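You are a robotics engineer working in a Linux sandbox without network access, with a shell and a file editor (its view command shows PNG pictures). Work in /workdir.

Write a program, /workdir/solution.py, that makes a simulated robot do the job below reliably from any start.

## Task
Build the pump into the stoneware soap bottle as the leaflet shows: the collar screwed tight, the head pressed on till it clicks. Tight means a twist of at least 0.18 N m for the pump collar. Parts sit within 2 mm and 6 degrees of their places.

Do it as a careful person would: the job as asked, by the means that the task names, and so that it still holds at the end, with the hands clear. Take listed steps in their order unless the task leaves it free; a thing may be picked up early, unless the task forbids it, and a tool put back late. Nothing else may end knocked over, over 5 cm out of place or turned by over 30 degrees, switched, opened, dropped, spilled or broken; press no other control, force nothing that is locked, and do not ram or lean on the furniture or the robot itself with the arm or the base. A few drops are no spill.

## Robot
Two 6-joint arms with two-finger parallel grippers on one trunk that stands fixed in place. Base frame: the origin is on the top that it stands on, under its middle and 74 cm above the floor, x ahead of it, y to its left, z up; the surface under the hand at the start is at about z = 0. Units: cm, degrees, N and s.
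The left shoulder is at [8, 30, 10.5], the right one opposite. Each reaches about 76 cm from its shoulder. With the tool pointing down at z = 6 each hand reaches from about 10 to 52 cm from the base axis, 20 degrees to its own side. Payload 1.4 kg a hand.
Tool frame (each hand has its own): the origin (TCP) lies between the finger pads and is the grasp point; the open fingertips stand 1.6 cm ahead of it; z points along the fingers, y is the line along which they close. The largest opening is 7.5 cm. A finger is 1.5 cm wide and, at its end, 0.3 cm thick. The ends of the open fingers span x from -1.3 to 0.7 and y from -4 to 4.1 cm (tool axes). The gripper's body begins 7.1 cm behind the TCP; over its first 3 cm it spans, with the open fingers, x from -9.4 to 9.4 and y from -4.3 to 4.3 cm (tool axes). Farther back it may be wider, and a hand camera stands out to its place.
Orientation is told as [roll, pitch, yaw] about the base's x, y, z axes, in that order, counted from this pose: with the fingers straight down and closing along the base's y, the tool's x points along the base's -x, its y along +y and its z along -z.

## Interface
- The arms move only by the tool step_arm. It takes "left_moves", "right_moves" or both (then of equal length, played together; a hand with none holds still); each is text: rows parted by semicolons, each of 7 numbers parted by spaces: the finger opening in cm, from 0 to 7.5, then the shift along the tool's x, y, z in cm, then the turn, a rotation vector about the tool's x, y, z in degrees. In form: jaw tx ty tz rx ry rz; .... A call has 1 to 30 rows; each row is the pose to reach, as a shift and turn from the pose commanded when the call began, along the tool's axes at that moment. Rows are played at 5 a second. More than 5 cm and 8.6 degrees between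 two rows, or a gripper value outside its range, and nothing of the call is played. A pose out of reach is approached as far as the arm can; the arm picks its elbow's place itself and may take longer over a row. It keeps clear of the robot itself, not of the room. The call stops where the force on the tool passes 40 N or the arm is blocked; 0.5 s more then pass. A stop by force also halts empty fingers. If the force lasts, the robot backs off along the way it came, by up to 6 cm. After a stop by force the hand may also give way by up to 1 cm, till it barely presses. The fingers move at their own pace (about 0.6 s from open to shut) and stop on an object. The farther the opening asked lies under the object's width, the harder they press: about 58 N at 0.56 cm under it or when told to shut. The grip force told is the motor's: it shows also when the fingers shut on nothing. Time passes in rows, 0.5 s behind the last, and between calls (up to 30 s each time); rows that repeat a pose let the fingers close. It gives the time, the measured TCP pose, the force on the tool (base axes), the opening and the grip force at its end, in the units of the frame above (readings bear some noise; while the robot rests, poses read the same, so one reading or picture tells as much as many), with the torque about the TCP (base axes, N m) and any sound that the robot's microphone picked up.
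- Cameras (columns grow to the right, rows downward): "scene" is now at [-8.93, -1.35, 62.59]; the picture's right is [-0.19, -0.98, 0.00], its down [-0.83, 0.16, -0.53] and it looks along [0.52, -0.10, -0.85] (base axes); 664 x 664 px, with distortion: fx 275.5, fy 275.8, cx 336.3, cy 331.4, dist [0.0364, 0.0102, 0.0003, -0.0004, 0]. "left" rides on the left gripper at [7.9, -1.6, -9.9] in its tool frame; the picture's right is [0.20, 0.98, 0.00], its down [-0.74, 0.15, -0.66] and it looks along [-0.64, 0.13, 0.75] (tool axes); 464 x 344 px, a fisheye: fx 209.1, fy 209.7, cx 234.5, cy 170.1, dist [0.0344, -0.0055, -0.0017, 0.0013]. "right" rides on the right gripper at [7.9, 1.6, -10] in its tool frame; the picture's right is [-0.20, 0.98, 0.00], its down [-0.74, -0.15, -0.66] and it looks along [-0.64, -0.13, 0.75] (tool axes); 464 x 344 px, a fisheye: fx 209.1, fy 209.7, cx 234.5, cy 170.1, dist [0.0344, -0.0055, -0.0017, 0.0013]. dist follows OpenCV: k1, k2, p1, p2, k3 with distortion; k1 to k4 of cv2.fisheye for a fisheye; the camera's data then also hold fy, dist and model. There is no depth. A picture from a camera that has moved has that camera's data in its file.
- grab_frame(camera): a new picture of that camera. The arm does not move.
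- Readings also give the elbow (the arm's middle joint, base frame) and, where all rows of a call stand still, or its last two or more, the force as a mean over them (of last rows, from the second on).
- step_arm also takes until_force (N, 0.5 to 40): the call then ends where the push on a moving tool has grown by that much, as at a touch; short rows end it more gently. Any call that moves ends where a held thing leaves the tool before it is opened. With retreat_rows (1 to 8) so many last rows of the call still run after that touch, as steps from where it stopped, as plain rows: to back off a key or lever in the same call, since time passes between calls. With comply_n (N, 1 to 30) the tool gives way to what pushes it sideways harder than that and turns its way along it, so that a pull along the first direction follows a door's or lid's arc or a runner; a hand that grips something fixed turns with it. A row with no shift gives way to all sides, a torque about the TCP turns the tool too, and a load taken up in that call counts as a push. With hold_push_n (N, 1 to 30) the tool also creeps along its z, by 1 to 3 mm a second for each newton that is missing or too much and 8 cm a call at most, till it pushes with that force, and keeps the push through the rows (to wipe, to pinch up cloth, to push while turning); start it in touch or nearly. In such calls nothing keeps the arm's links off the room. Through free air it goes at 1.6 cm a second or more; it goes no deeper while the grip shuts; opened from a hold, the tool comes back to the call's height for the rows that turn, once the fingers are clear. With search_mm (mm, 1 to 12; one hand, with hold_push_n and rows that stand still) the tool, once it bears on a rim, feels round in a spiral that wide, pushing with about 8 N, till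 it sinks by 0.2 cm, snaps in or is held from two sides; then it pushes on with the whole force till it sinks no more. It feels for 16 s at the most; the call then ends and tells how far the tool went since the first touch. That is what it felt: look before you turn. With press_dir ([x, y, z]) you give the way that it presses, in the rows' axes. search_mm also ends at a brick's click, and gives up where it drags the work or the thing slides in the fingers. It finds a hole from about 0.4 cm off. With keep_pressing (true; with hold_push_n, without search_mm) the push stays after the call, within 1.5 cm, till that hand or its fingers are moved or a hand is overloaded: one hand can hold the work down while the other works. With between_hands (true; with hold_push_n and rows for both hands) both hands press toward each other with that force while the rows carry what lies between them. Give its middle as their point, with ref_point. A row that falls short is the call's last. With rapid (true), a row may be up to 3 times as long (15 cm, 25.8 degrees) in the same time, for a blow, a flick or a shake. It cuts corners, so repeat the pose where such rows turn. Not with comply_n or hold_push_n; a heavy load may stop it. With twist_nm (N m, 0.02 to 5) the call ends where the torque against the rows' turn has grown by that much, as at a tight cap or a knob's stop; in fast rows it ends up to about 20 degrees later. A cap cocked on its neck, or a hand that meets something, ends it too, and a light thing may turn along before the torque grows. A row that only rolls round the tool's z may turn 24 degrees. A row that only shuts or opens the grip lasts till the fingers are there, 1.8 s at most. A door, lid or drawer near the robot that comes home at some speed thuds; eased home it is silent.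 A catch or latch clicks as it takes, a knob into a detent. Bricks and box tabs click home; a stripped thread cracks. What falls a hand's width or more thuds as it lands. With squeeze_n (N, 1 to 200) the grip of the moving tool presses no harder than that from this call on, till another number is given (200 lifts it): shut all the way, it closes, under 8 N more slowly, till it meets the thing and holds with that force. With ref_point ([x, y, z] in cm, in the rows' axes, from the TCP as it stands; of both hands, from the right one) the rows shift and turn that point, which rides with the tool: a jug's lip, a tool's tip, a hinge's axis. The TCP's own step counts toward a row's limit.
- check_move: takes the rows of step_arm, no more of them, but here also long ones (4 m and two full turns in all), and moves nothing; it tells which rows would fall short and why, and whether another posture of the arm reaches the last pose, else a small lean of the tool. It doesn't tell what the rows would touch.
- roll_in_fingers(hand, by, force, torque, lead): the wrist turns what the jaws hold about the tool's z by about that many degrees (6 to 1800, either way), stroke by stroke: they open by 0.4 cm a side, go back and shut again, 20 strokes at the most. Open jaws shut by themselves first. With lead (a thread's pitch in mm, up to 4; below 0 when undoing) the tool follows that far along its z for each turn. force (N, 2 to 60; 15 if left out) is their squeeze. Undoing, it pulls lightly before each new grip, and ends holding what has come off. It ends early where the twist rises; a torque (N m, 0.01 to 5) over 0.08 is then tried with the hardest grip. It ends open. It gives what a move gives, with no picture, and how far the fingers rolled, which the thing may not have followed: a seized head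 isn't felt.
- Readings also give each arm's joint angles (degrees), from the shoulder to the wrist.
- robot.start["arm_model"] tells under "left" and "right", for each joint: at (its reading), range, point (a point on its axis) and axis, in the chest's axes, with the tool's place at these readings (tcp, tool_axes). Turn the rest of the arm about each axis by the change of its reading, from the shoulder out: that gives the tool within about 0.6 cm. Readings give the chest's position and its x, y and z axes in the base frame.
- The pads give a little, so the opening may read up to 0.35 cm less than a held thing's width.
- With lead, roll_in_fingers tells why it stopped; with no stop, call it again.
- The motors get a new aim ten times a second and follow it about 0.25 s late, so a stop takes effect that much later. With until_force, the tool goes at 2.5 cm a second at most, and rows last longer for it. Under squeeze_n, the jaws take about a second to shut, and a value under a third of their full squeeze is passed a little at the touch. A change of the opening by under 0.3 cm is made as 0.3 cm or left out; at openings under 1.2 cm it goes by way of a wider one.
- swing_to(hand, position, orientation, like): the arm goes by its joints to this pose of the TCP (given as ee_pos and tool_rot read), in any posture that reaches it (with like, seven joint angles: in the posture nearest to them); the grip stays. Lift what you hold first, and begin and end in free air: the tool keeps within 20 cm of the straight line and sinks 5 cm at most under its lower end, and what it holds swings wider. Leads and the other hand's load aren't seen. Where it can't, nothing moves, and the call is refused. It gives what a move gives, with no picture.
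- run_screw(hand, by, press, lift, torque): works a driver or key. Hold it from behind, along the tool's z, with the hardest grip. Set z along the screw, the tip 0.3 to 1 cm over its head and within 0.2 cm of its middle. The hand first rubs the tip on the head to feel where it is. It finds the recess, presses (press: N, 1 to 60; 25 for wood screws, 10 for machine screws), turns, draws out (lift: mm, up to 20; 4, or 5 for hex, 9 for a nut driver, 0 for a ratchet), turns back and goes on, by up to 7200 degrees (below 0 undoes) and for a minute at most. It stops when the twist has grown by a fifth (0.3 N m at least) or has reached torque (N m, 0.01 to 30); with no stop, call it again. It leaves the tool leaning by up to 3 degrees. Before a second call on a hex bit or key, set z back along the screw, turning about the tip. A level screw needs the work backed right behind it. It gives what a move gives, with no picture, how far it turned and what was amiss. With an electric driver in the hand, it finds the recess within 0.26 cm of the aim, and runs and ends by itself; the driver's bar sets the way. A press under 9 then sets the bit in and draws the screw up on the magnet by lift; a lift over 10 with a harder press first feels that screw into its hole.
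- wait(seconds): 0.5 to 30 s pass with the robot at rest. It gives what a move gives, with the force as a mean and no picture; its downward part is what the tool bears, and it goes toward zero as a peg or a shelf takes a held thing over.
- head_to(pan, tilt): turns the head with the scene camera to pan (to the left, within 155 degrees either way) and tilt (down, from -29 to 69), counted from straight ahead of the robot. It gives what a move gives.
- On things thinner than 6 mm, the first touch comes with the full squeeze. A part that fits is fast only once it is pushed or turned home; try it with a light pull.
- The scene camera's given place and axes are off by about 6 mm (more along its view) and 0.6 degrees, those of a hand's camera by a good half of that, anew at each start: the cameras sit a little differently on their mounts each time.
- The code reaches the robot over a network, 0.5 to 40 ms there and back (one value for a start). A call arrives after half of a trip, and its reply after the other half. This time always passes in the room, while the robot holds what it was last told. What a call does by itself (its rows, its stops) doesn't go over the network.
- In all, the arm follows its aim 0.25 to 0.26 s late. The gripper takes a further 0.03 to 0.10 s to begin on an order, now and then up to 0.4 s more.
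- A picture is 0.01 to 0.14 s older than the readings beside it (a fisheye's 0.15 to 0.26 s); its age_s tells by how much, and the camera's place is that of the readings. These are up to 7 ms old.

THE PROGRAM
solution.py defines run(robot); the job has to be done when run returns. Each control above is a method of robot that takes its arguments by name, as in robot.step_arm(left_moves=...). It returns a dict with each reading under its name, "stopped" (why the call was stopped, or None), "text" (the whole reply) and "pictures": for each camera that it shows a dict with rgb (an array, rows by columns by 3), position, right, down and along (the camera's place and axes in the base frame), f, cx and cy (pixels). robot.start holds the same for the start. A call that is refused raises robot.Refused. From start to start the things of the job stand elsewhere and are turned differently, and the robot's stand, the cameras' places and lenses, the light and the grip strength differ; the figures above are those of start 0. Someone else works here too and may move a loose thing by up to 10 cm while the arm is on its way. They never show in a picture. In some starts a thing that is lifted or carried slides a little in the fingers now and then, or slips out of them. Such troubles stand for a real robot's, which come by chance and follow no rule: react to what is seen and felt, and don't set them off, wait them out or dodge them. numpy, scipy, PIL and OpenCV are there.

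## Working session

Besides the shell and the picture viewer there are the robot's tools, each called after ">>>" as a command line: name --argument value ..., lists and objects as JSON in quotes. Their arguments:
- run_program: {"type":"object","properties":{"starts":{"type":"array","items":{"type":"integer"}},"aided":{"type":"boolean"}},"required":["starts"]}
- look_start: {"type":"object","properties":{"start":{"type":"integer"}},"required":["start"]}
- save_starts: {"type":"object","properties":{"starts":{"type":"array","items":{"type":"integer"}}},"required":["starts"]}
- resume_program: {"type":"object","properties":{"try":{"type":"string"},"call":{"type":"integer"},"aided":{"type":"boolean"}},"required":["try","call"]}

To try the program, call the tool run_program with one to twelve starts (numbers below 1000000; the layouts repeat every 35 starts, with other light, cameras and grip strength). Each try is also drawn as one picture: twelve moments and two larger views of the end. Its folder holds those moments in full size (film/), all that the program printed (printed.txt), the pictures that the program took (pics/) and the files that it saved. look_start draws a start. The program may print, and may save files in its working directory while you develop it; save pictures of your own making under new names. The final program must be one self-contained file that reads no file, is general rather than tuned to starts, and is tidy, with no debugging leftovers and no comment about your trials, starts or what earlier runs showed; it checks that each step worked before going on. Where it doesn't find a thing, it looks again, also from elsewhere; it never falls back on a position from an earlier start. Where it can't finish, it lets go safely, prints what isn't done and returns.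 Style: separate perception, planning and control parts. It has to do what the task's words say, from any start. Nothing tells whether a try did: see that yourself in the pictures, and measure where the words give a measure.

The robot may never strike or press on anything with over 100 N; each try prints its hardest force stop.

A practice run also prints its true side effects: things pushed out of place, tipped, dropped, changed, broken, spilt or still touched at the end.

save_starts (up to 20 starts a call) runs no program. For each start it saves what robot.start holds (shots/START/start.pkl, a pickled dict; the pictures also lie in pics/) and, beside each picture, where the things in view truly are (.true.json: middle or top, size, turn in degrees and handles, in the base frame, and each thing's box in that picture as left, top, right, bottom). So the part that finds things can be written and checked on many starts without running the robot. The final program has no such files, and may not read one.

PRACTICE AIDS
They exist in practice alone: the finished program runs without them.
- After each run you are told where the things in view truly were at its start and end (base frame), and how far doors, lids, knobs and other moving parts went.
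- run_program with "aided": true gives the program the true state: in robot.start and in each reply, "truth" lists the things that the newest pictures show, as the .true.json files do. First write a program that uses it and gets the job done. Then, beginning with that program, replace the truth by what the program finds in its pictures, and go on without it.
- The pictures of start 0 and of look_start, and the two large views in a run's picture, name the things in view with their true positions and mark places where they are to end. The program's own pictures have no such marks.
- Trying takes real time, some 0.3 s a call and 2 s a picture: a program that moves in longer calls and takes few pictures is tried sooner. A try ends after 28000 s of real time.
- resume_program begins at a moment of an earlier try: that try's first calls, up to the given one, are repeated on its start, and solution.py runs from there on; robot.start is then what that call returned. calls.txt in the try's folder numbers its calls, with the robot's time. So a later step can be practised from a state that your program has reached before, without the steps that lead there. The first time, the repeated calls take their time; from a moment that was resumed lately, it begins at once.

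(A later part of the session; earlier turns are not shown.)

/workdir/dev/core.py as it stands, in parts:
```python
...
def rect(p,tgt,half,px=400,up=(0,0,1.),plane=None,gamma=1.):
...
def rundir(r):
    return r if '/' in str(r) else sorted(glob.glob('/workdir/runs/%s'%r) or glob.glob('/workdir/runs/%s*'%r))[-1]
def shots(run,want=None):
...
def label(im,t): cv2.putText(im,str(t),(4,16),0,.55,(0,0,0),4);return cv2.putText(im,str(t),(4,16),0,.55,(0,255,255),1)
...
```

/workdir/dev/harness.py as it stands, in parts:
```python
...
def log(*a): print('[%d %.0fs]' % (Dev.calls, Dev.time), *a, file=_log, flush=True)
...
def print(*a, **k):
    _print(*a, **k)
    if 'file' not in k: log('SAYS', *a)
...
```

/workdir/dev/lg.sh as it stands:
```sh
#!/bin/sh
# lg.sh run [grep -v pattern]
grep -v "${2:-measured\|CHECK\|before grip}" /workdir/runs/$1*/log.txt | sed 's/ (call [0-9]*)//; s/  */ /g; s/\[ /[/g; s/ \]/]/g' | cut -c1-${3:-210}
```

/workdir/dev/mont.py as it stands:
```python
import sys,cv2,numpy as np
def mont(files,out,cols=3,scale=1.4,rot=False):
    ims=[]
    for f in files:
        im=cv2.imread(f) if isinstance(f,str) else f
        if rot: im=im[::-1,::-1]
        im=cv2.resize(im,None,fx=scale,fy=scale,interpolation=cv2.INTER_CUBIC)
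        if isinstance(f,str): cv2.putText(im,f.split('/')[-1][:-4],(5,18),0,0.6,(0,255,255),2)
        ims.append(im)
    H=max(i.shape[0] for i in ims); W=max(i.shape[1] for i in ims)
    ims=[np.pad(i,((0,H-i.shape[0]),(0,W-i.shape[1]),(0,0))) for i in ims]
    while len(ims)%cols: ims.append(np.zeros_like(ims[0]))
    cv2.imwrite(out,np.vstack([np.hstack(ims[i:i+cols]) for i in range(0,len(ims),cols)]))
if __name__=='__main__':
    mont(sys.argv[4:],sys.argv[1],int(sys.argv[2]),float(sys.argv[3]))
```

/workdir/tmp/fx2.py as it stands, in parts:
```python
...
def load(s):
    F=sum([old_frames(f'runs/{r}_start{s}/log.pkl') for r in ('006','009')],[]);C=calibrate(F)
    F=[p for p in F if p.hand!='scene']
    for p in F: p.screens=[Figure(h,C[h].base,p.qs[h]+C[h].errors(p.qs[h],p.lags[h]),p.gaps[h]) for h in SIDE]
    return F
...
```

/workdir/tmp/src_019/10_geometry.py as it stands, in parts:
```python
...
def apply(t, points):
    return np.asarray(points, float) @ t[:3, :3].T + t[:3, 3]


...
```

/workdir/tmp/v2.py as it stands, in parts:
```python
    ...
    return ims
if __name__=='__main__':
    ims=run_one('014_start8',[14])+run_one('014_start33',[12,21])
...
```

```bash
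cd /workdir && sed -n 125,152p src/36_finder.py; ls runs | tail -30; sh dev/lg.sh 021_start0 "measured\|CHECK\|before grip\|fill\|rival\|found\|END\|tighten turn" 200 | awk -F'[][ ]' '$2>=300 && $2<=480' | head -90
```

```text
    @classmethod
    def grid(cls, room, spacing, height):
        """Points so high over the board and the table round it."""
        axes = [np.arange(low, high, spacing) for low, high in zip(cls.LOW, cls.HIGH)]
        points = apply(room.board.pose, np.stack(np.meshgrid(*axes, [0], indexing="ij"), -1)[:, :, 0])
        points[..., 2] = room.floor(points) + height
        return points

    def behind(self, points, skip=None):
        """What lies behind points in the picture: is it board, is it table, is it known at all, and where."""
        room, eye, back = self.room, self.picture.eye, inverse(self.room.board.pose)
        rays = points - eye
        hits = [eye + rays * ((z - eye[2]) / np.minimum(rays[:, 2:], -1e-3)) for z in (BOARD_TOP, 0)]
        top, foot = ((np.abs(apply(back, hit)[:, :2]) - BOARD_HALF).max(1) for hit in hits)
        pixel = np.linalg.norm(rays, axis=1) / self.picture.focal[0]
        hit = np.where(top[:, None] < 0, *hits)
        known = self.picture.sees(points, margin=0.015) & (apply(inverse(room.leaflet), hit)[:, 0] < -pixel)
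        known &= (np.hypot(hit[:, 0], hit[:, 1]) > 7.5) & (hit[:, 0] > 0) & (np.abs(hit[:, 1]) < 48)
        known &= (hit[:, 0] > 11) | (np.abs(hit[:, 1]) < 18.5)
        for thing in room.obstacles() + self.picture.bottles:
            if thing.kind is not skip and not isinstance(thing.carrier, Arm):
                known[known] = ~thing.hides(eye, hit[known], 0.1 + np.median(pixel))
        return top < -0.3 - pixel, np.minimum(top, foot) > 0.15 + pixel, known, apply(back, hit)[:, :2]

    def _bare(self):
        """The cells of the grid that show the board, and those that show the table."""
        *surfaces, known, _ = self.behind(self.points.reshape(-1, 3))
        known &= np.linalg.norm(self.points - self.picture.eye, axis=-1).ravel() < 2.3 * self.picture.eye[2]
013_start15
013_start19
013_start2
013_start21
013_start3
013_start33
014_start12
014_start31
014_start33
014_start8
015_start12
015_start33
016_start20
016_start8
017_start8
018_start8
019_start8
020_start20
020_start8
021_start0
021_start12
021_start15
021_start19
021_start2
021_start21
021_start22
021_start3
021_start33
021_start7
022_start19
[303 466s] gate spring off [0.03 0.08 -0.21] turn [8.19 1.73 -0.01] gap 1.43 TRUE spring origin [0.1 -0.2 13.1] tilt 10 yaw 89.0 bottle [41.5, 6.5, 6.4] tilt 0 yaw -44.0
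[307 470s] gate spring off [-0.11 -0.09 -0.53] turn [-1.7 0.42 0.] gap 1.43 TRUE spring origin [0. -0.1 13.2] tilt 17 yaw 89.0 bottle [41.5, 6.5, 6.4] tilt 0 yaw -44.0
[311 474s] gate spring off [0.05 -0.01 -0.08] turn [0.32 -0.15 -0.] gap 1.43 TRUE spring origin [0.1 -0.1 13.7] tilt 16 yaw 88.0 bottle [41.5, 6.5, 6.4] tilt 0 yaw -44.0
[314 476s] dipped spring [-0.84] lag [-0.04 0.49 0.04 0.03 -0.27 0.03] TRUE spring origin [0.2 -0.1 12.4] tilt 15 yaw 88.0 bottle [41.5, 6.5, 6.4] tilt 0 yaw -44.0
[319 487s] inside spring pic 140 [0.88 0.66] TRUE spring origin [-0.3 0.2 11.4] tilt 41 yaw 90.0 bottle [41.5, 6.5, 6.4] tilt 0 yaw -44.0
[324 497s] WAY piston cost 0.3 left 0 lean 30 open 2.2800000000000002 cpu 88
[334 518s] gripped piston pad off [0.01 -0.03 -0.02] gap 0.86 q [-51. 13. 20. 34. -18. 32.] lag [0.11 -1.15 0.12 -0.14 0.15 -0.55]
[347 538s] gate piston off [0.13 0.1 0.42] turn [-0.26 -0.21 0.] gap 0.86 TRUE piston origin [0.2 0. 13.71] tilt 1 yaw -89.0 bottle [41.5, 6.5, 6.4] tilt 0 yaw -44.0
[350 540s] gate piston off [0.27 0.03 1.31] turn [-0.97 -1.5 0.] gap 0.86 TRUE piston origin [0.3 0. 13.61] tilt 1 yaw -88.0 bottle [41.5, 6.5, 6.4] tilt 0 yaw -44.0
[358 550s] gate piston off [0.36 -0.05 1.26] turn [-0.37 -1.36 -0.] gap 0.89 TRUE piston origin [0.3 -0.1 13.61] tilt 1 yaw -89.0 bottle [41.6, 6.4, 6.4] tilt 0 yaw -44.0
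[366 558s] gate piston off [0.3 -0.14 -0.26] turn [0.05 0.78 0.] gap 0.89 TRUE piston origin [0.5 -0.4 11.81] tilt 2 yaw -89.0 bottle [41.1, 6.7, 6.7] tilt 6 yaw -44.0
[374 566s] gate piston off [0.23 -0.21 0.17] turn [0.09 0.39 0.] gap 0.89 TRUE piston origin [0.4 -0.4 12.31] tilt 2 yaw -89.0 bottle [41.2, 6.7, 6.6] tilt 4 yaw -43.0
[380 572s] gate piston off [-0.07 -0.06 0.09] turn [0.46 0.93 0.] gap 0.89 TRUE piston origin [0.3 -0.4 12.21] tilt 2 yaw -89.0 bottle [41.1, 6.8, 6.6] tilt 6 yaw -43.0
[388 580s] gate piston off [0.19 -0.09 -0.13] turn [0.36 0.1 0.] gap 0.89 TRUE piston origin [0.4 -0.3 11.91] tilt 2 yaw -88.0 bottle [41.1, 6.8, 6.7] tilt 6 yaw -43.0
[392 584s] gate piston off [0.12 -0.09 -0.07] turn [0.21 0.42 0.] gap 0.89 TRUE piston origin [0.4 -0.3 12.11] tilt 2 yaw -88.0 bottle [41.0, 6.8, 6.6] tilt 6 yaw -43.0
[401 595s] dipped piston [0.01] lag [0.04 1.84 0.25 2.28 0.22 0.19] TRUE piston origin [1. -0.7 11.81] tilt 1 yaw -89.0 bottle [41.4, 6.6, 6.4] tilt 1 yaw -42.0
[404 598s] gate piston off [1.14 -0.8 -0.25] turn [-0.07 -1.3 0.] gap 0.89 TRUE piston origin [0.9 -0.7 12.11] tilt 1 yaw -89.0 bottle [41.5, 6.6, 6.4] tilt 0 yaw -42.0
[412 607s] gate piston off [0.18 -0.28 0.15] turn [-0.4 -0.15 -0.] gap 0.89 TRUE piston origin [0.2 -0.5 12.31] tilt 0 yaw -89.0 bottle [41.1, 6.8, 6.6] tilt 4 yaw -43.0
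[416 610s] gate piston off [-0.16 0.04 -0.01] turn [0.63 -0.02 0.] gap 0.89 TRUE piston origin [0.1 -0.3 12.01] tilt 1 yaw -90.0 bottle [41.0, 7.0, 6.7] tilt 6 yaw -43.0
[424 620s] gate piston off [0.26 -0.21 0.22] turn [0.34 -1.09 0.] gap 0.89 TRUE piston origin [0.3 -0.4 12.41] tilt 1 yaw -90.0 bottle [41.2, 6.9, 6.6] tilt 4 yaw -43.0
[432 629s] gate piston off [0.25 -0.1 -0.22] turn [0.25 0.01 0.] gap 0.89 TRUE piston origin [0.4 -0.4 11.81] tilt 1 yaw -90.0 bottle [41.0, 7.1, 6.7] tilt 6 yaw -43.0
[440 639s] gate piston off [0.21 -0.22 0.04] turn [-0.06 0.08 -0.] gap 0.89 TRUE piston origin [0.2 -0.3 12.21] tilt 0 yaw -89.0 bottle [41.1, 7.0, 6.6] tilt 5 yaw -43.0
[446 644s] gate piston off [-0.15 0.09 -0.06] turn [0.23 0.65 -0.] gap 0.89 TRUE piston origin [0.2 -0.2 12.01] tilt 1 yaw -88.0 bottle [41.0, 7.2, 6.7] tilt 7 yaw -43.0
[452 650s] dipped piston [-0.03] lag [-0.01 1.43 0.61 2.47 0.54 0.1] TRUE piston origin [0.9 -0.9 11.81] tilt 1 yaw -90.0 bottle [41.4, 6.7, 6.4] tilt 0 yaw -43.0
[455 652s] gate piston off [1.09 -0.95 -0.5] turn [-0.83 -0.34 0.] gap 0.89 TRUE piston origin [0.9 -0.9 11.81] tilt 1 yaw -90.0 bottle [41.4, 6.7, 6.4] tilt 0 yaw -43.0
[460 656s] gate piston off [0.08 0.17 -0.02] turn [0.35 -0.86 -0.] gap 0.89 TRUE piston origin [-0.1 0.2 12.31] tilt 1 yaw -90.0 bottle [41.4, 6.7, 6.4] tilt 0 yaw -43.0
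[463 658s] gate piston off [0.05 0.11 -0.01] turn [0.28 -0.88 -0.] gap 0.89 TRUE piston origin [-0.1 0.1 12.31] tilt 1 yaw -90.0 bottle [41.4, 6.7, 6.4] tilt 0 yaw -43.0
[467 661s] gate piston off [0.01 0.01 -0.] turn [0.23 -0.81 -0.] gap 0.89 TRUE piston origin [-0.2 0. 12.41] tilt 1 yaw -91.0 bottle [41.4, 6.7, 6.4] tilt 0 yaw -43.0
[470 662s] dipped piston [-1.17] lag [0.17 0.65 0.23 -0.27 -0.28 0.2] TRUE piston origin [0. -0.1 10.61] tilt 2 yaw -91.0 bottle [41.4, 6.7, 6.4] tilt 0 yaw -43.0
[474 668s] SEAT piston [0.02 -0.01 1.45] TRUE piston origin [-0.1 0. 10.51] tilt 0 yaw -91.0 bottle [41.4, 6.7, 6.4] tilt 0 yaw -43.0
```

```bash
cd /workdir && grep "END" runs/021_start0/log.txt | cut -c1-170; sh dev/lg.sh 021_start0 "CHECK\|before grip\|fill\|rival\|found\|END\|tighten turn" 220 | awk -F'[][ ]' '$2>=255 && $2<=322' | head -60; cat tmp/v1.py
```

```text
[925 1423s] END TRUE bottle origin [0. 0. 0.] tilt 0 yaw -49.0 (call 925) bottle [41.4, 6.7, 6.4] tilt 0 yaw -49.0
[925 1423s] END TRUE gasket origin [-0.1   0.   10.46] tilt 0 yaw -131.0 (call 578) bottle [41.4, 6.7, 6.4] tilt 0 yaw -49.0
[925 1423s] END TRUE barrel origin [-0.1  0.   1. ] tilt 0 yaw 17.0 (call 579) bottle [41.4, 6.7, 6.4] tilt 0 yaw -49.0
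[925 1423s] END TRUE ball origin [ 0.2 -0.3  7.6] tilt 33 yaw -150.0 (call 278) bottle [41.4, 6.7, 6.4] tilt 0 yaw -49.0
[925 1423s] END TRUE spring origin [-0.1  0.1  8.3] tilt 0 yaw 105.0 (call 474) bottle [41.4, 6.7, 6.4] tilt 0 yaw -49.0
[925 1423s] END TRUE piston origin [ 0.    0.   10.41] tilt 1 yaw -110.0 (call 925) bottle [41.4, 6.7, 6.4] tilt 0 yaw -49.0
[925 1423s] END TRUE collar origin [0.   0.   9.23] tilt 0 yaw -35.0 (call 925) bottle [41.4, 6.7, 6.4] tilt 0 yaw -49.0
[925 1423s] END TRUE head origin [-1.   1.3 13. ] tilt 1 yaw -140.0 (call 925) bottle [41.4, 6.7, 6.4] tilt 0 yaw -49.0
[258 394s] measured #32 pics [111] | bottle 0.90/93 t0.0 err [-0.02 0.06 0.] | gasket 0.00/60 t0.9 err [-0.51 0.09 -0.1] | barrel 0.74/94 t0.2 err [-0.08 0.11 -0.09]
[258 394s] inside ball pic 111 [0.48 0.28] TRUE ball origin [0.1 -0.1 7.6] tilt 33 yaw -150.0 bottle [41.5, 6.5, 6.4] tilt 0 yaw -44.0
[263 404s] measured #33 pics [114] | spring 0.83/56 t0.2 err [-0.06 0.02 -0.]
[263 404s] WAY spring cost 1.1 left 0 lean 30 open 2.75 cpu 69
[267 413s] measured #34 pics [116] | spring 0.48/60 t0.2 err [-0.02 0.01 -0.01]
[271 420s] gripped spring pad off [0.05 -0.03 -0.06] gap 1.44 q [-16. 42. -22. 72. -31. 93.] lag [0.08 -0.05 0.13 -0.57 -0.86 -0.07]
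[279 440s] measured #35 pics [119] | bottle 0.91/187 t0.0 err [-0. -0.16 0.] | gasket 0.30/61 t0.9 err [-0.48 -0.12 -0.09] | barrel 0.53/84 t0.2 err [-0.1 -0.1 -0.06]
[283 446s] measured #36 pics [121, 122] | bottle 0.91/289 t0.1 err [0.03 -0.08 0.01] | gasket 0.25/107 t0.9 err [-0.34 -0.09 0.01] | barrel 0.70/165 t0.1 err [-0.05 0. -0.06] | spring 0.42/109 t1.5 err [-0.02 -0.24 0.25]
[286 449s] measured #37 pics [123, 124] | bottle 0.92/303 t0.1 err [0.04 -0.05 0.] | gasket 0.40/89 t0.9 err [-0.33 -0.07 0.02] | barrel 0.58/148 t0.1 err [-0.06 0.04 -0.08] | spring 0.46/104 t8.2 err [-0.08 -0.01 0.3]
[286 449s] gate spring off [-0.17 0.41 -0.09] turn [7.78 2.39 -0.01] gap 1.43 TRUE spring origin [0. 0.2 12.8] tilt 0 yaw 90.0 bottle [41.5, 6.5, 6.4] tilt 0 yaw -44.0
[290 453s] measured #38 pics [125, 126] | bottle 0.88/288 t0.1 err [0.04 -0.03 0.] | gasket 0.43/92 t0.9 err [-0.34 -0.04 0.] | barrel 0.59/154 t0.1 err [-0.05 0.06 -0.07] | spring 0.48/108 t1.5 err [-0.04 0.1 0.01] T8
[290 453s] gate spring off [0.02 0.02 -0.29] turn [-1.48 0.11 0.] gap 1.43 TRUE spring origin [0.1 -0.1 12.9] tilt 8 yaw 89.0 bottle [41.5, 6.5, 6.4] tilt 0 yaw -44.0
[293 455s] measured #39 pics [127, 128] | bottle 0.89/301 t0.1 err [0.02 -0.03 0.] | gasket 0.45/93 t0.9 err [-0.35 -0.06 -0.] | barrel 0.62/156 t0.2 err [-0.07 0.02 -0.06] | spring 0.56/111 t0.6 err [-0.16 0.04 -0.27] T
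[293 455s] gate spring off [0.03 0.12 -0.56] turn [-0.57 0.12 0.] gap 1.43 TRUE spring origin [0.2 0. 12.] tilt 6 yaw 90.0 bottle [41.5, 6.5, 6.4] tilt 0 yaw -44.0
[299 462s] measured #40 pics [129, 130] | bottle 0.92/294 t0.1 err [0.02 -0.04 0.] | gasket 0.42/94 t0.9 err [-0.35 -0.06 0.] | barrel 0.70/155 t0.1 err [-0.05 0.04 -0.07] | spring 0.51/120 t4.0 err [-0.16 0.23 -0.77] T6
[299 462s] gate spring off [0.01 0.17 -0.56] turn [3.87 0.62 -0.01] gap 1.43 TRUE spring origin [0.2 -0.2 12.5] tilt 6 yaw 89.0 bottle [41.5, 6.5, 6.4] tilt 0 yaw -44.0
[303 466s] measured #41 pics [131, 132] | bottle 0.89/280 t0.1 err [0.03 -0.03 0.] | gasket 0.41/94 t0.9 err [-0.35 -0.05 0.01] | barrel 0.58/155 t0.1 err [-0.06 0.05 -0.08] | spring 0.40/130 t8.4 err [-0.03 0.08 -1.02] 
[303 466s] gate spring off [0.03 0.08 -0.21] turn [8.19 1.73 -0.01] gap 1.43 TRUE spring origin [0.1 -0.2 13.1] tilt 10 yaw 89.0 bottle [41.5, 6.5, 6.4] tilt 0 yaw -44.0
[307 470s] measured #42 pics [133, 134] | bottle 0.87/276 t0.1 err [0.03 -0.03 0.] | gasket 0.26/92 t0.9 err [-0.36 -0.03 -0.02] | barrel 0.57/155 t0.2 err [-0.07 0.05 -0.07] | spring 0.40/136 t1.8 err [-0.1 -0.01 -1.43]
[307 470s] gate spring off [-0.11 -0.09 -0.53] turn [-1.7 0.42 0.] gap 1.43 TRUE spring origin [0. -0.1 13.2] tilt 17 yaw 89.0 bottle [41.5, 6.5, 6.4] tilt 0 yaw -44.0
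[311 474s] measured #43 pics [135, 136] | bottle 0.90/269 t0.0 err [0.03 -0.02 0.] | gasket 0.41/95 t1.0 err [-0.44 0.05 -0.08] | barrel 0.48/154 t0.1 err [-0.06 0.07 -0.07] | spring 0.25/136 t0.3 err [-0.05 0.06 -1.48] 
[311 474s] gate spring off [0.05 -0.01 -0.08] turn [0.32 -0.15 -0.] gap 1.43 TRUE spring origin [0.1 -0.1 13.7] tilt 16 yaw 88.0 bottle [41.5, 6.5, 6.4] tilt 0 yaw -44.0
[314 476s] measured #44 pics [137, 138] | bottle 0.89/295 t0.1 err [0.02 -0.03 0.] | gasket 0.36/92 t0.9 err [-0.36 -0.04 -0.01] | barrel 0.62/159 t0.1 err [-0.06 0.04 -0.06] | spring 0.40/84 t1.8 err [-0.08 0.01 -1.44] 
[314 476s] dipped spring [-0.84] lag [-0.04 0.49 0.04 0.03 -0.27 0.03] TRUE spring origin [0.2 -0.1 12.4] tilt 15 yaw 88.0 bottle [41.5, 6.5, 6.4] tilt 0 yaw -44.0
[319 487s] measured #45 pics [140] | bottle 0.89/100 t0.0 err [0.04 0.01 0.] | gasket 0.11/50 t0.9 err [-0.46 0.06 -0.09] | barrel 0.54/89 t0.2 err [-0.06 0.09 -0.07]
[319 487s] inside spring pic 140 [0.88 0.66] TRUE spring origin [-0.3 0.2 11.4] tilt 41 yaw 90.0 bottle [41.5, 6.5, 6.4] tilt 0 yaw -44.0
import sys; sys.path.insert(0,'/workdir/dev')
from core import *
ims=fitview(sys.argv[1],[int(k) for k in sys.argv[3:]],half=float(sys.argv[2]),px=420)
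cv2.imwrite('tmp/o.png',mont(ims,4) if 0 else np.vstack([np.hstack((ims+[ims[0]*0]*3)[i:i+4] if len(ims)>2 else ims) for i in range(0,len(ims),4)]))
```

```bash
cd /workdir && python3 tmp/v1.py 021_start0 3 36 38 40 43 45; cat dev/core.py | sed -n 1,104p
```

```text
import glob,pickle,sys,time,os
for f in sorted(glob.glob('/workdir/src/*.py')): exec(compile(open(f).read(),f,'exec'))
np.set_printoptions(precision=2,suppress=True,linewidth=200)
sys.path.insert(0,'/workdir/dev')
from mont import mont
from scipy.spatial.transform import Rotation as _Rot
def old_frames(path):
    L=pickle.load(open(path,'rb'));out=[];T={}
    for n,kw,d in L:
        for t in d.get('truth',[]): T[t['name']]=t
        if n=='grab_frame':
            h=kw['camera'];p=Picture(d['pictures'][h]);p.hand=h;p.truth=dict(T);p.tag=d.get('tag');s=d['state']
            p.qs={a:backward(a,pose(s[a+'_ee_pos'],_Rot.from_euler('xyz',s[a+'_tool_rot'],degrees=True).as_matrix()@TOOL_DOWN)) for a in SIDE}
            p.lags={a:backward(a,pose(*d['cmd'][a]))-p.qs[a] for a in SIDE};p.gaps={a:s[a+'_finger_gap'] for a in SIDE}
            out.append(p)
    return out
def true_board(T):
    B=T['blue work board'];return Thing(BOARD,pose([*B['centre'][:2],0],rot_z(B['yaw']+90)),spread(0,0))
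def dots(im,uv,s,col=(0,255,0),r=10):
    for u in uv:
        if np.abs(u).max()<5000: cv2.circle(im,tuple(np.round(((u+.5)*s-.5)*16).astype(int)),r,col,-1,cv2.LINE_AA,4)
def big(p,s,gamma=1.): return cv2.resize((255*(p.rgb[...,::-1]/255)**gamma).astype(np.uint8),None,fx=s,fy=s,interpolation=cv2.INTER_CUBIC)
def rect(p,tgt,half,px=400,up=(0,0,1.),plane=None,gamma=1.):
    d=unit(np.array(tgt)-p.eye)
    if plane is None: r=unit(np.cross(d,up));u=np.cross(r,d)
    else: r,u=map(np.array,plane)
    s=(np.arange(px)+.5)/px*2-1
    uv=p.project(tgt+half*(s[None,:,None]*r-s[:,None,None]*u)).astype(np.float32)
    im=cv2.remap((255*(p.rgb[...,::-1]/255)**gamma).astype(np.uint8),uv[...,0],uv[...,1],cv2.INTER_CUBIC)
    n=np.cross(r,u)
    def to(X):
        v=X-p.eye;Y=p.eye+v*(((tgt-p.eye)@n)/(v@n))[:,None]-tgt
        return (np.stack([Y@r,-Y@u],1)/half+1)/2*px-.5
    return im,to
NAMES = {'bottle': 'stoneware bottle', 'gasket': 'neck gasket', 'barrel': 'pump barrel', 'ball': 'valve ball', 'spring': 'pump spring',
         'piston': 'pump piston', 'collar': 'pump collar', 'head': 'pump head'}
KINDS = {k.name: k for k in (BOTTLE, GASKET, BARREL, BALL, SPRING, PISTON, COLLAR, HEAD)}
def rundir(r):
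    return r if '/' in str(r) else sorted(glob.glob('/workdir/runs/%s'%r) or glob.glob('/workdir/runs/%s*'%r))[-1]
def shots(run,want=None):
    out=[]
    for i,s in enumerate(pickle.load(open(rundir(run)+'/shots.pkl','rb'))):
        if want and not want(i,s): continue
        d=dict(s['data'],rgb=cv2.imdecode(s['png'],1)[...,::-1]);p=Picture(d);p.raw=d;p.given=p.pose;p.pose,p.cov=s['pose'],s['cov'];p.s=s;p.camera=s['camera'];p.tag=s['tag'];p.index=i
        p.screens=[Figure(h,a['base'],a['angles'],a['gap']) for h,a in s['arms'].items()]
        if p.camera!='scene': p.tool=p.pose@inverse(s['arms'][p.camera]['mount'])
        p.board=Thing(BOARD,s['board'],spread(0,0));p.truth=s['truth'];out.append(p)
    return out
def to_world(p):
    B=p.truth['blue work board'];return p.board.pose@inverse(pose([*B['centre'][:2],0],rot_z(B['yaw']+90)))
def true_centre(p,name): return apply(to_world(p),p.truth[NAMES[name]]['centre'])
def edges_drawn(p,things,s=2,reach=2,gamma=.9):
    im=big(p,s,gamma)
    for t in things:
        X,N=t.outline(p,[o for o in things if o is not t and o.kind.opaque]);off,cl=find_edges(p,t.kind,X,N,reach);uv=p.project(X);ok=(abs(off)<.9)&(cl>.3)
        dots(im,uv[ok],s,(0,255,0),16);dots(im,uv[~ok&(cl>.3)],s,(0,0,255),16);dots(im,uv[cl<=.3],s,(0,255,255),12)
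    return im
def label(im,t): cv2.putText(im,str(t),(4,16),0,.55,(0,0,0),4);return cv2.putText(im,str(t),(4,16),0,.55,(0,255,255),1)
class FakeLink:
    def __init__(s,p):
        d={}
        for h in SIDE:
            q=p.s['arms'][h]['reading'];t=forward(h,q);k=SIDE[h]
            d.update({h+'_joint angles':np.array([-k*q[0],q[1],0,q[2]+90,q[3],k*q[4]+90,-k*q[5]]),h+'_ee_pos':t[:3,3],h+'_tool_rot':_Rot.from_matrix(t[:3,:3]@TOOL_DOWN).as_euler('xyz',degrees=True),h+'_finger_gap':7.5,h+'_contact_force':[0]*3,h+'_moment':[0]*3})
        s.arms={h:Arm(s,h,d) for h in SIDE}
def replay(P,verbose=False):
    L=FakeLink(P[0]);E=Eyes(L);E.room=Room(P[0].board);out=[];err={h:[] for h in SIDE}
    if 'bottle' in P[0].s['things']: E.room.things['bottle']=Thing(BOTTLE,P[0].s['things']['bottle'])
    for p in P:
        for h,a in L.arms.items():
            d=p.s['arms'][h];a.reading=d['reading'];a.command=d['reading']+d['lag'];a.gap=d['gap'];a.update()
        if p.camera!='scene': a=L.arms[p.camera];e,cov=a.calibration.camera(a.reading,a.lag)
        q=E.develop(p.camera,p.raw);q.s=p.s;q.tag=p.tag;q.index=p.index;q.board=p.board;q.truth=p.truth;q.raw=p.raw;out.append(q)
        if p.camera!='scene':
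            if p.tag in('start','rest'):E.learn_fingers(q)
            d=difference(q.pose,e);err[p.camera].append(d)
            if verbose: print(p.index,p.camera,p.tag,d,np.sqrt(np.diag(cov)),E.room.board.points,'%.2f'%E.room.board.support)
    return out,L,err
def fitview(run,ks,half=3.2,px=380,at=None):
    F=pickle.load(open(rundir(run)+'/trace.pkl','rb'))['fits'];out=[]
    for k in ks:
        f=F[k];P={p.index:p for p in shots(run,lambda i,s:i in [j for j,_ in f['pictures']])}
        T=[Thing(KINDS[n],t,c) for n,t,c in f['things']]
        for j,at_ in f['pictures']:
            p=P[j];p.pose=at_;b=[t for t in T if t.kind is BOTTLE]
            c=apply(b[0].pose,[0,0,float(os.environ.get("Z",11.2))]) if b else apply(T[0].pose,T[0].kind.middle)
            im,to=rect(p,c,half,px,gamma=.8)
            for t,col in zip(T,[(0,0,255),(0,255,0),(255,0,255),(255,255,0)]):
                X,N=t.outline(p,[o for o in T if o is not t and o.kind.opaque])
                if len(X):dots(im,to(X),1,col,12)
            out.append(label(im,'#%d %s %.0fcm'%(k,p.camera,np.linalg.norm(p.eye-c))))
    return out

def find_edges(p,kind,X,N,reach):
    class T:
        def outline(s,a,b): return X,N
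        def carriers(s): return []
    t=T();t.kind=kind
    return Edges(t,p,reach).nearest(0,reach)
def edge_rates(picture, points, normals, origin):
    scale = picture.focal[0] / np.linalg.norm(points - picture.eye, axis=1, keepdims=True)
    return np.hstack([normals, np.cross(points - origin, normals) * RAD]) * scale

GASKET_SEAT,BALL_SEAT=map(np.array,PEG_SEATS.values())
```

View /workdir/tmp/o.png

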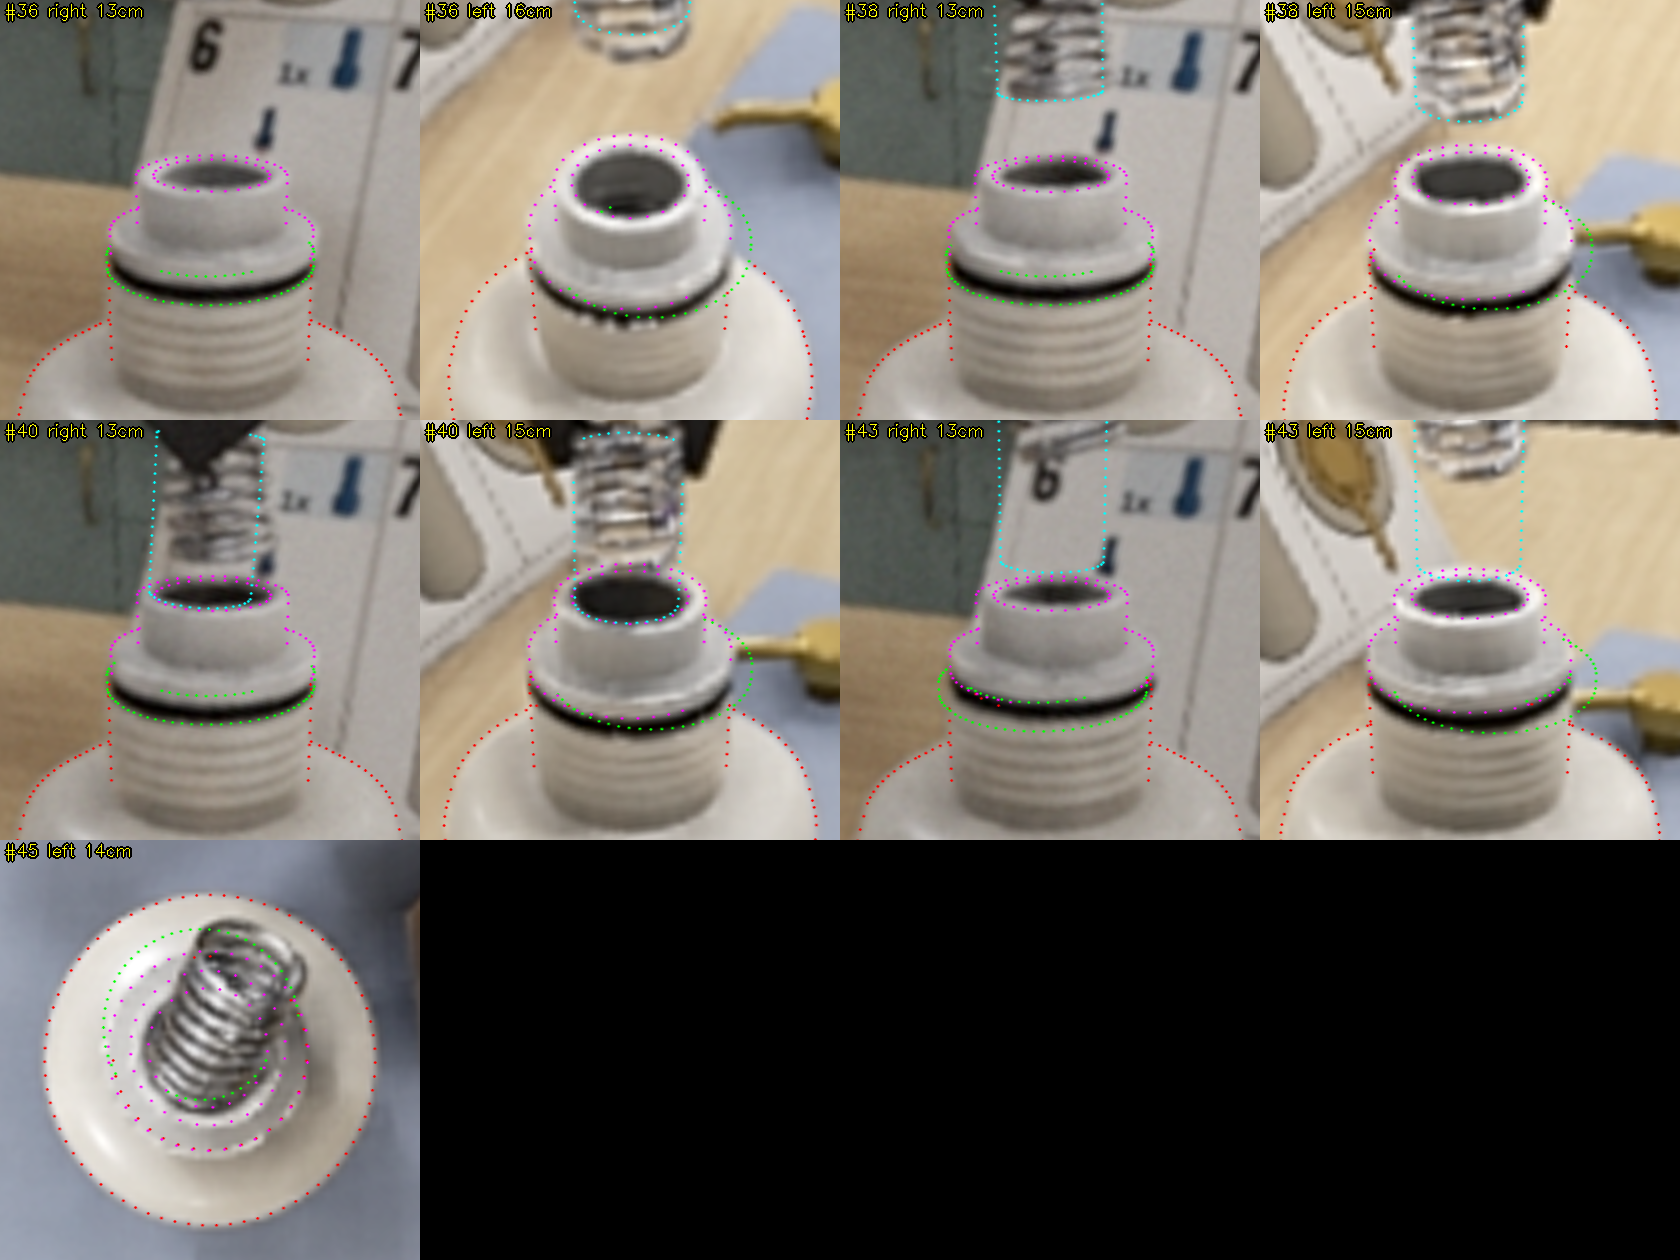

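```bash
cd /workdir && cat > tmp/s1.py <<'E'
import sys; sys.path.insert(0,'/workdir/dev')
from core import *
def disc(n): return cv2.getStructuringElement(cv2.MORPH_ELLIPSE,(n,n))
def grain(rgb,a=3,b=7):
    g=np.log(rgb.mean(-1)+10)
    ridge=cv2.morphologyEx(g,cv2.MORPH_CLOSE,disc(5))-cv2.morphologyEx(g,cv2.MORPH_OPEN,disc(5))
    r=cv2.morphologyEx(cv2.morphologyEx(ridge,cv2.MORPH_CLOSE,disc(a)),cv2.MORPH_OPEN,disc(b))
    return ridge,r
if __name__=='__main__':
    ims=[]
    for run in sys.argv[1:]:
        F=pickle.load(open(rundir(run)+'/trace.pkl','rb'))['fits']
        ks=[k for k,f in enumerate(F) if f['things'][-1][0]=='spring' and len(f['pictures'])==2 and len(f['things'])>2]
        if not ks: continue
        f=F[ks[len(ks)//2]]
        P={p.index:p for p in shots(run,lambda i,s:i in [j for j,_ in f['pictures']])}
        for j,at in f['pictures']:
            p=P[j];p.pose=at;c=apply(f['things'][-1][1],[0,0,0.5])
            rgb=p.rgb;ridge,r=grain(rgb)
            for img in (rgb,np.repeat(np.clip(ridge*400,0,255)[...,None],3,-1),np.repeat(np.clip(r*400,0,255)[...,None],3,-1)):
                p.rgb=img;ims.append(label(rect(p,c,2.6,230)[0],run[4:]))
    cv2.imwrite('tmp/o.png',np.vstack([np.hstack(ims[i:i+6]) for i in range(0,len(ims),6)]))
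E
python3 tmp/s1.py 021_start0 021_start2 021_start3 021_start12 021_start15 020_start20
```

```text
(no output)
```

View /workdir/tmp/o.png

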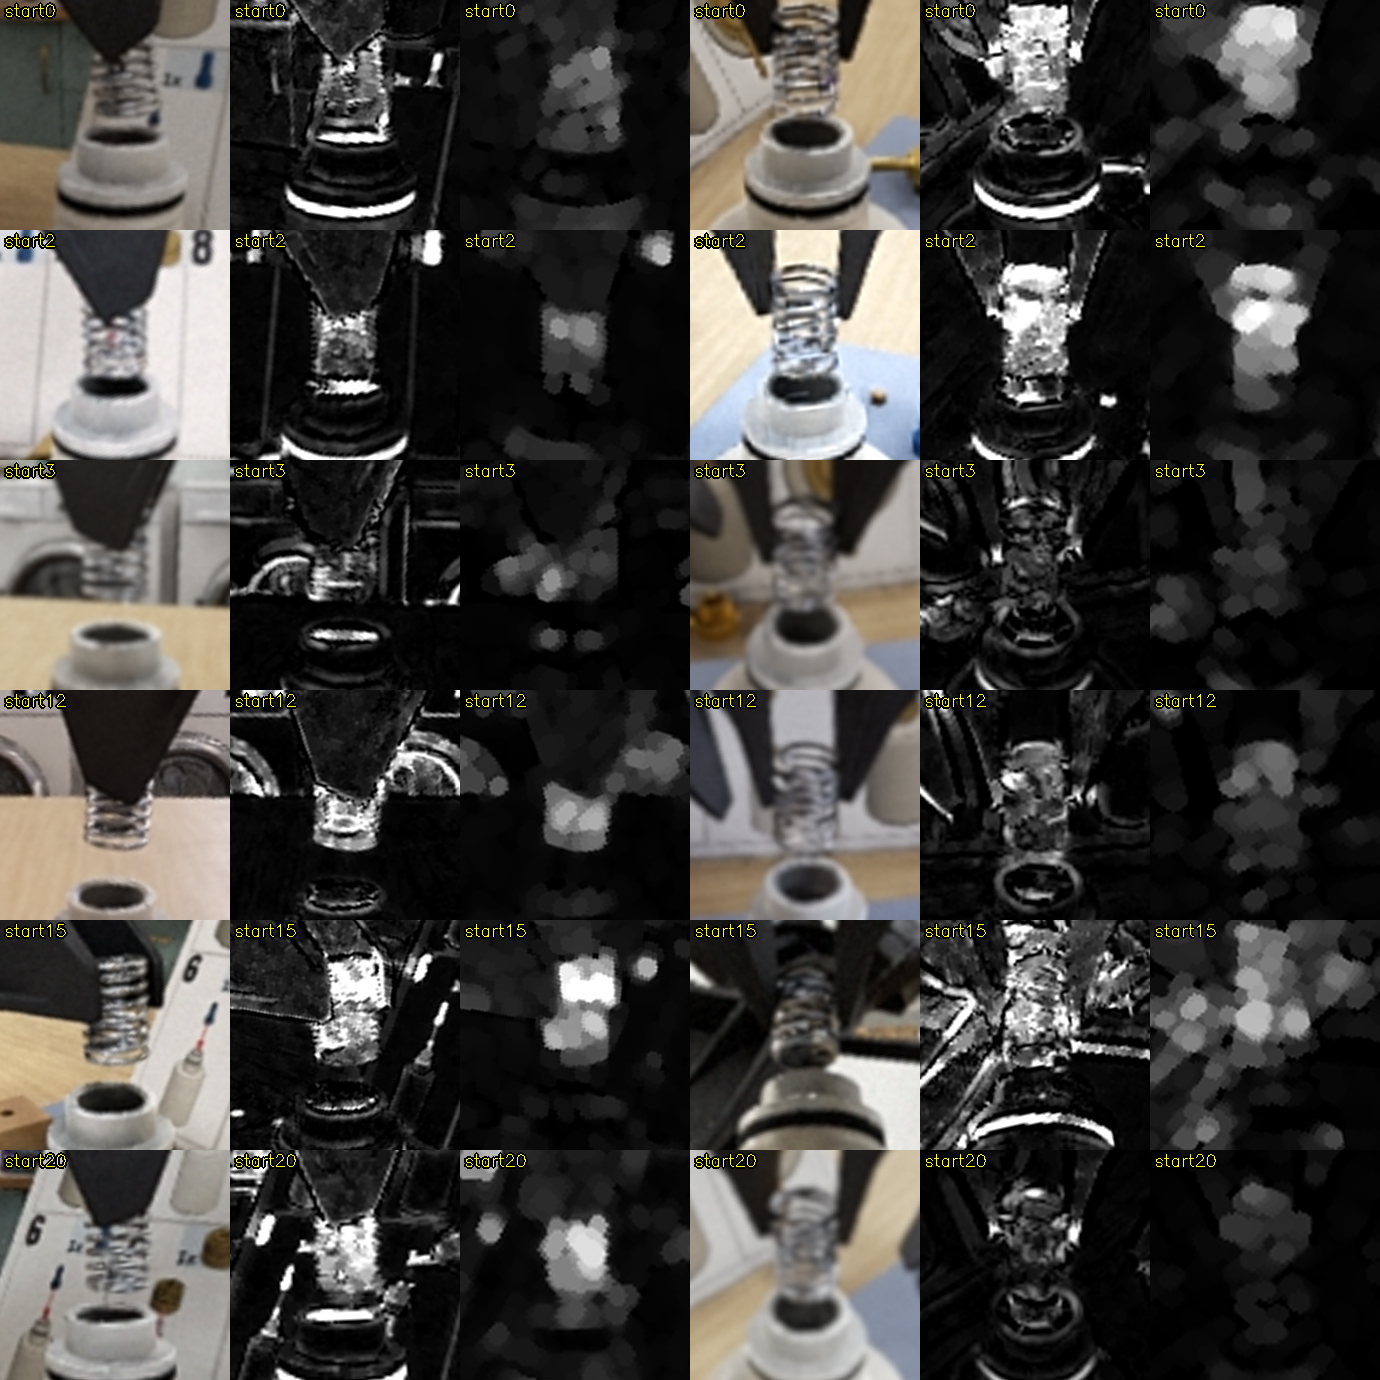

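```bash
cd /workdir && cat > tmp/s2.py <<'E'
import sys; sys.path.insert(0,'/workdir/dev')
from core import *
def disc(n): return cv2.getStructuringElement(cv2.MORPH_ELLIPSE,(n,n))
def change(a,b):
    d=np.log(a+12)-np.log(b+12)
    d=np.linalg.norm(d-np.median(d[::4,::4],(0,1)),axis=-1)
    return d,cv2.morphologyEx(d,cv2.MORPH_CLOSE,disc(5))
def cases(run,part):
    F=pickle.load(open(rundir(run)+'/trace.pkl','rb'))['fits']
    for k,f in enumerate(F):
        if f['things'][-1][0]==part and len(f['pictures'])==2 and len(f['things'])>1: yield k,f
if __name__=='__main__':
    ims=[];part=sys.argv[1]
    for run in sys.argv[2:]:
        P=shots(run)
        C=[(k,f) for k,f in cases(run,part) if P[f['pictures'][1][0]].s['arms'][P[f['pictures'][1][0]].camera]['held']==part]
        if not C: continue
        k,f=C[int(len(C)*float(os.environ.get('AT',.7)))]
        j,at=f['pictures'][0];p=P[j];p.pose=at;c=apply(f['things'][-1][1],[0,0,0.5]);h=p.camera
        same=[q for q in P[:j] if q.camera==h and np.abs(q.s['arms'][h]['reading']-p.s['arms'][h]['reading']).max()<0.3]
        e=same[0];print(run,k,j,e.index,p.s['arms'][h]['reading']-e.s['arms'][h]['reading'],np.median(p.rgb/(e.rgb+1),(0,1)))
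        rgb=p.rgb;d,r=change(rgb,e.rgb)
        for img in (rgb,np.repeat(np.clip(d*400,0,255)[...,None],3,-1),np.repeat(np.clip(r*400,0,255)[...,None],3,-1)):
            p.rgb=img;ims.append(label(rect(p,c,2.6,230)[0],run[4:]))
    ims+=[ims[0]*0]*3
    cv2.imwrite('tmp/o.png',np.vstack([np.hstack(ims[i:i+6]) for i in range(0,len(ims)-5,6)]))
E
python3 tmp/s2.py spring 021_start0 021_start2 021_start3 021_start12 021_start15 020_start20 020_start8 021_start21
```

```text
021_start0 42 133 121 [ 0.04  0.2   0.26  0.05 -0.11  0.01] [0.93 0.93 0.93]
021_start2 31 102 96 [ 0.07  0.05  0.16 -0.07 -0.07  0.1 ] [0.98 0.98 0.98]
021_start3 30 100 94 [-0.05  0.05 -0.2  -0.08 -0.03 -0.  ] [0.97 0.97 0.97]
021_start12 37 113 107 [-0.05  0.07 -0.15  0.    0.01  0.  ] [0.96 0.96 0.96]
021_start15 29 96 88 [ 0.15  0.13  0.22 -0.05  0.03  0.1 ] [1. 1. 1.]
020_start20 31 107 97 [ 0.25  0.22  0.29 -0.27 -0.01  0.12] [1.09 1.09 1.09]
020_start8 30 106 100 [ 0.16 -0.08  0.22  0.   -0.1  -0.05] [1.13 1.13 1.12]
021_start21 34 108 98 [-0.08  0.12 -0.3  -0.21  0.01 -0.1 ] [1.04 1.04 1.04]
```

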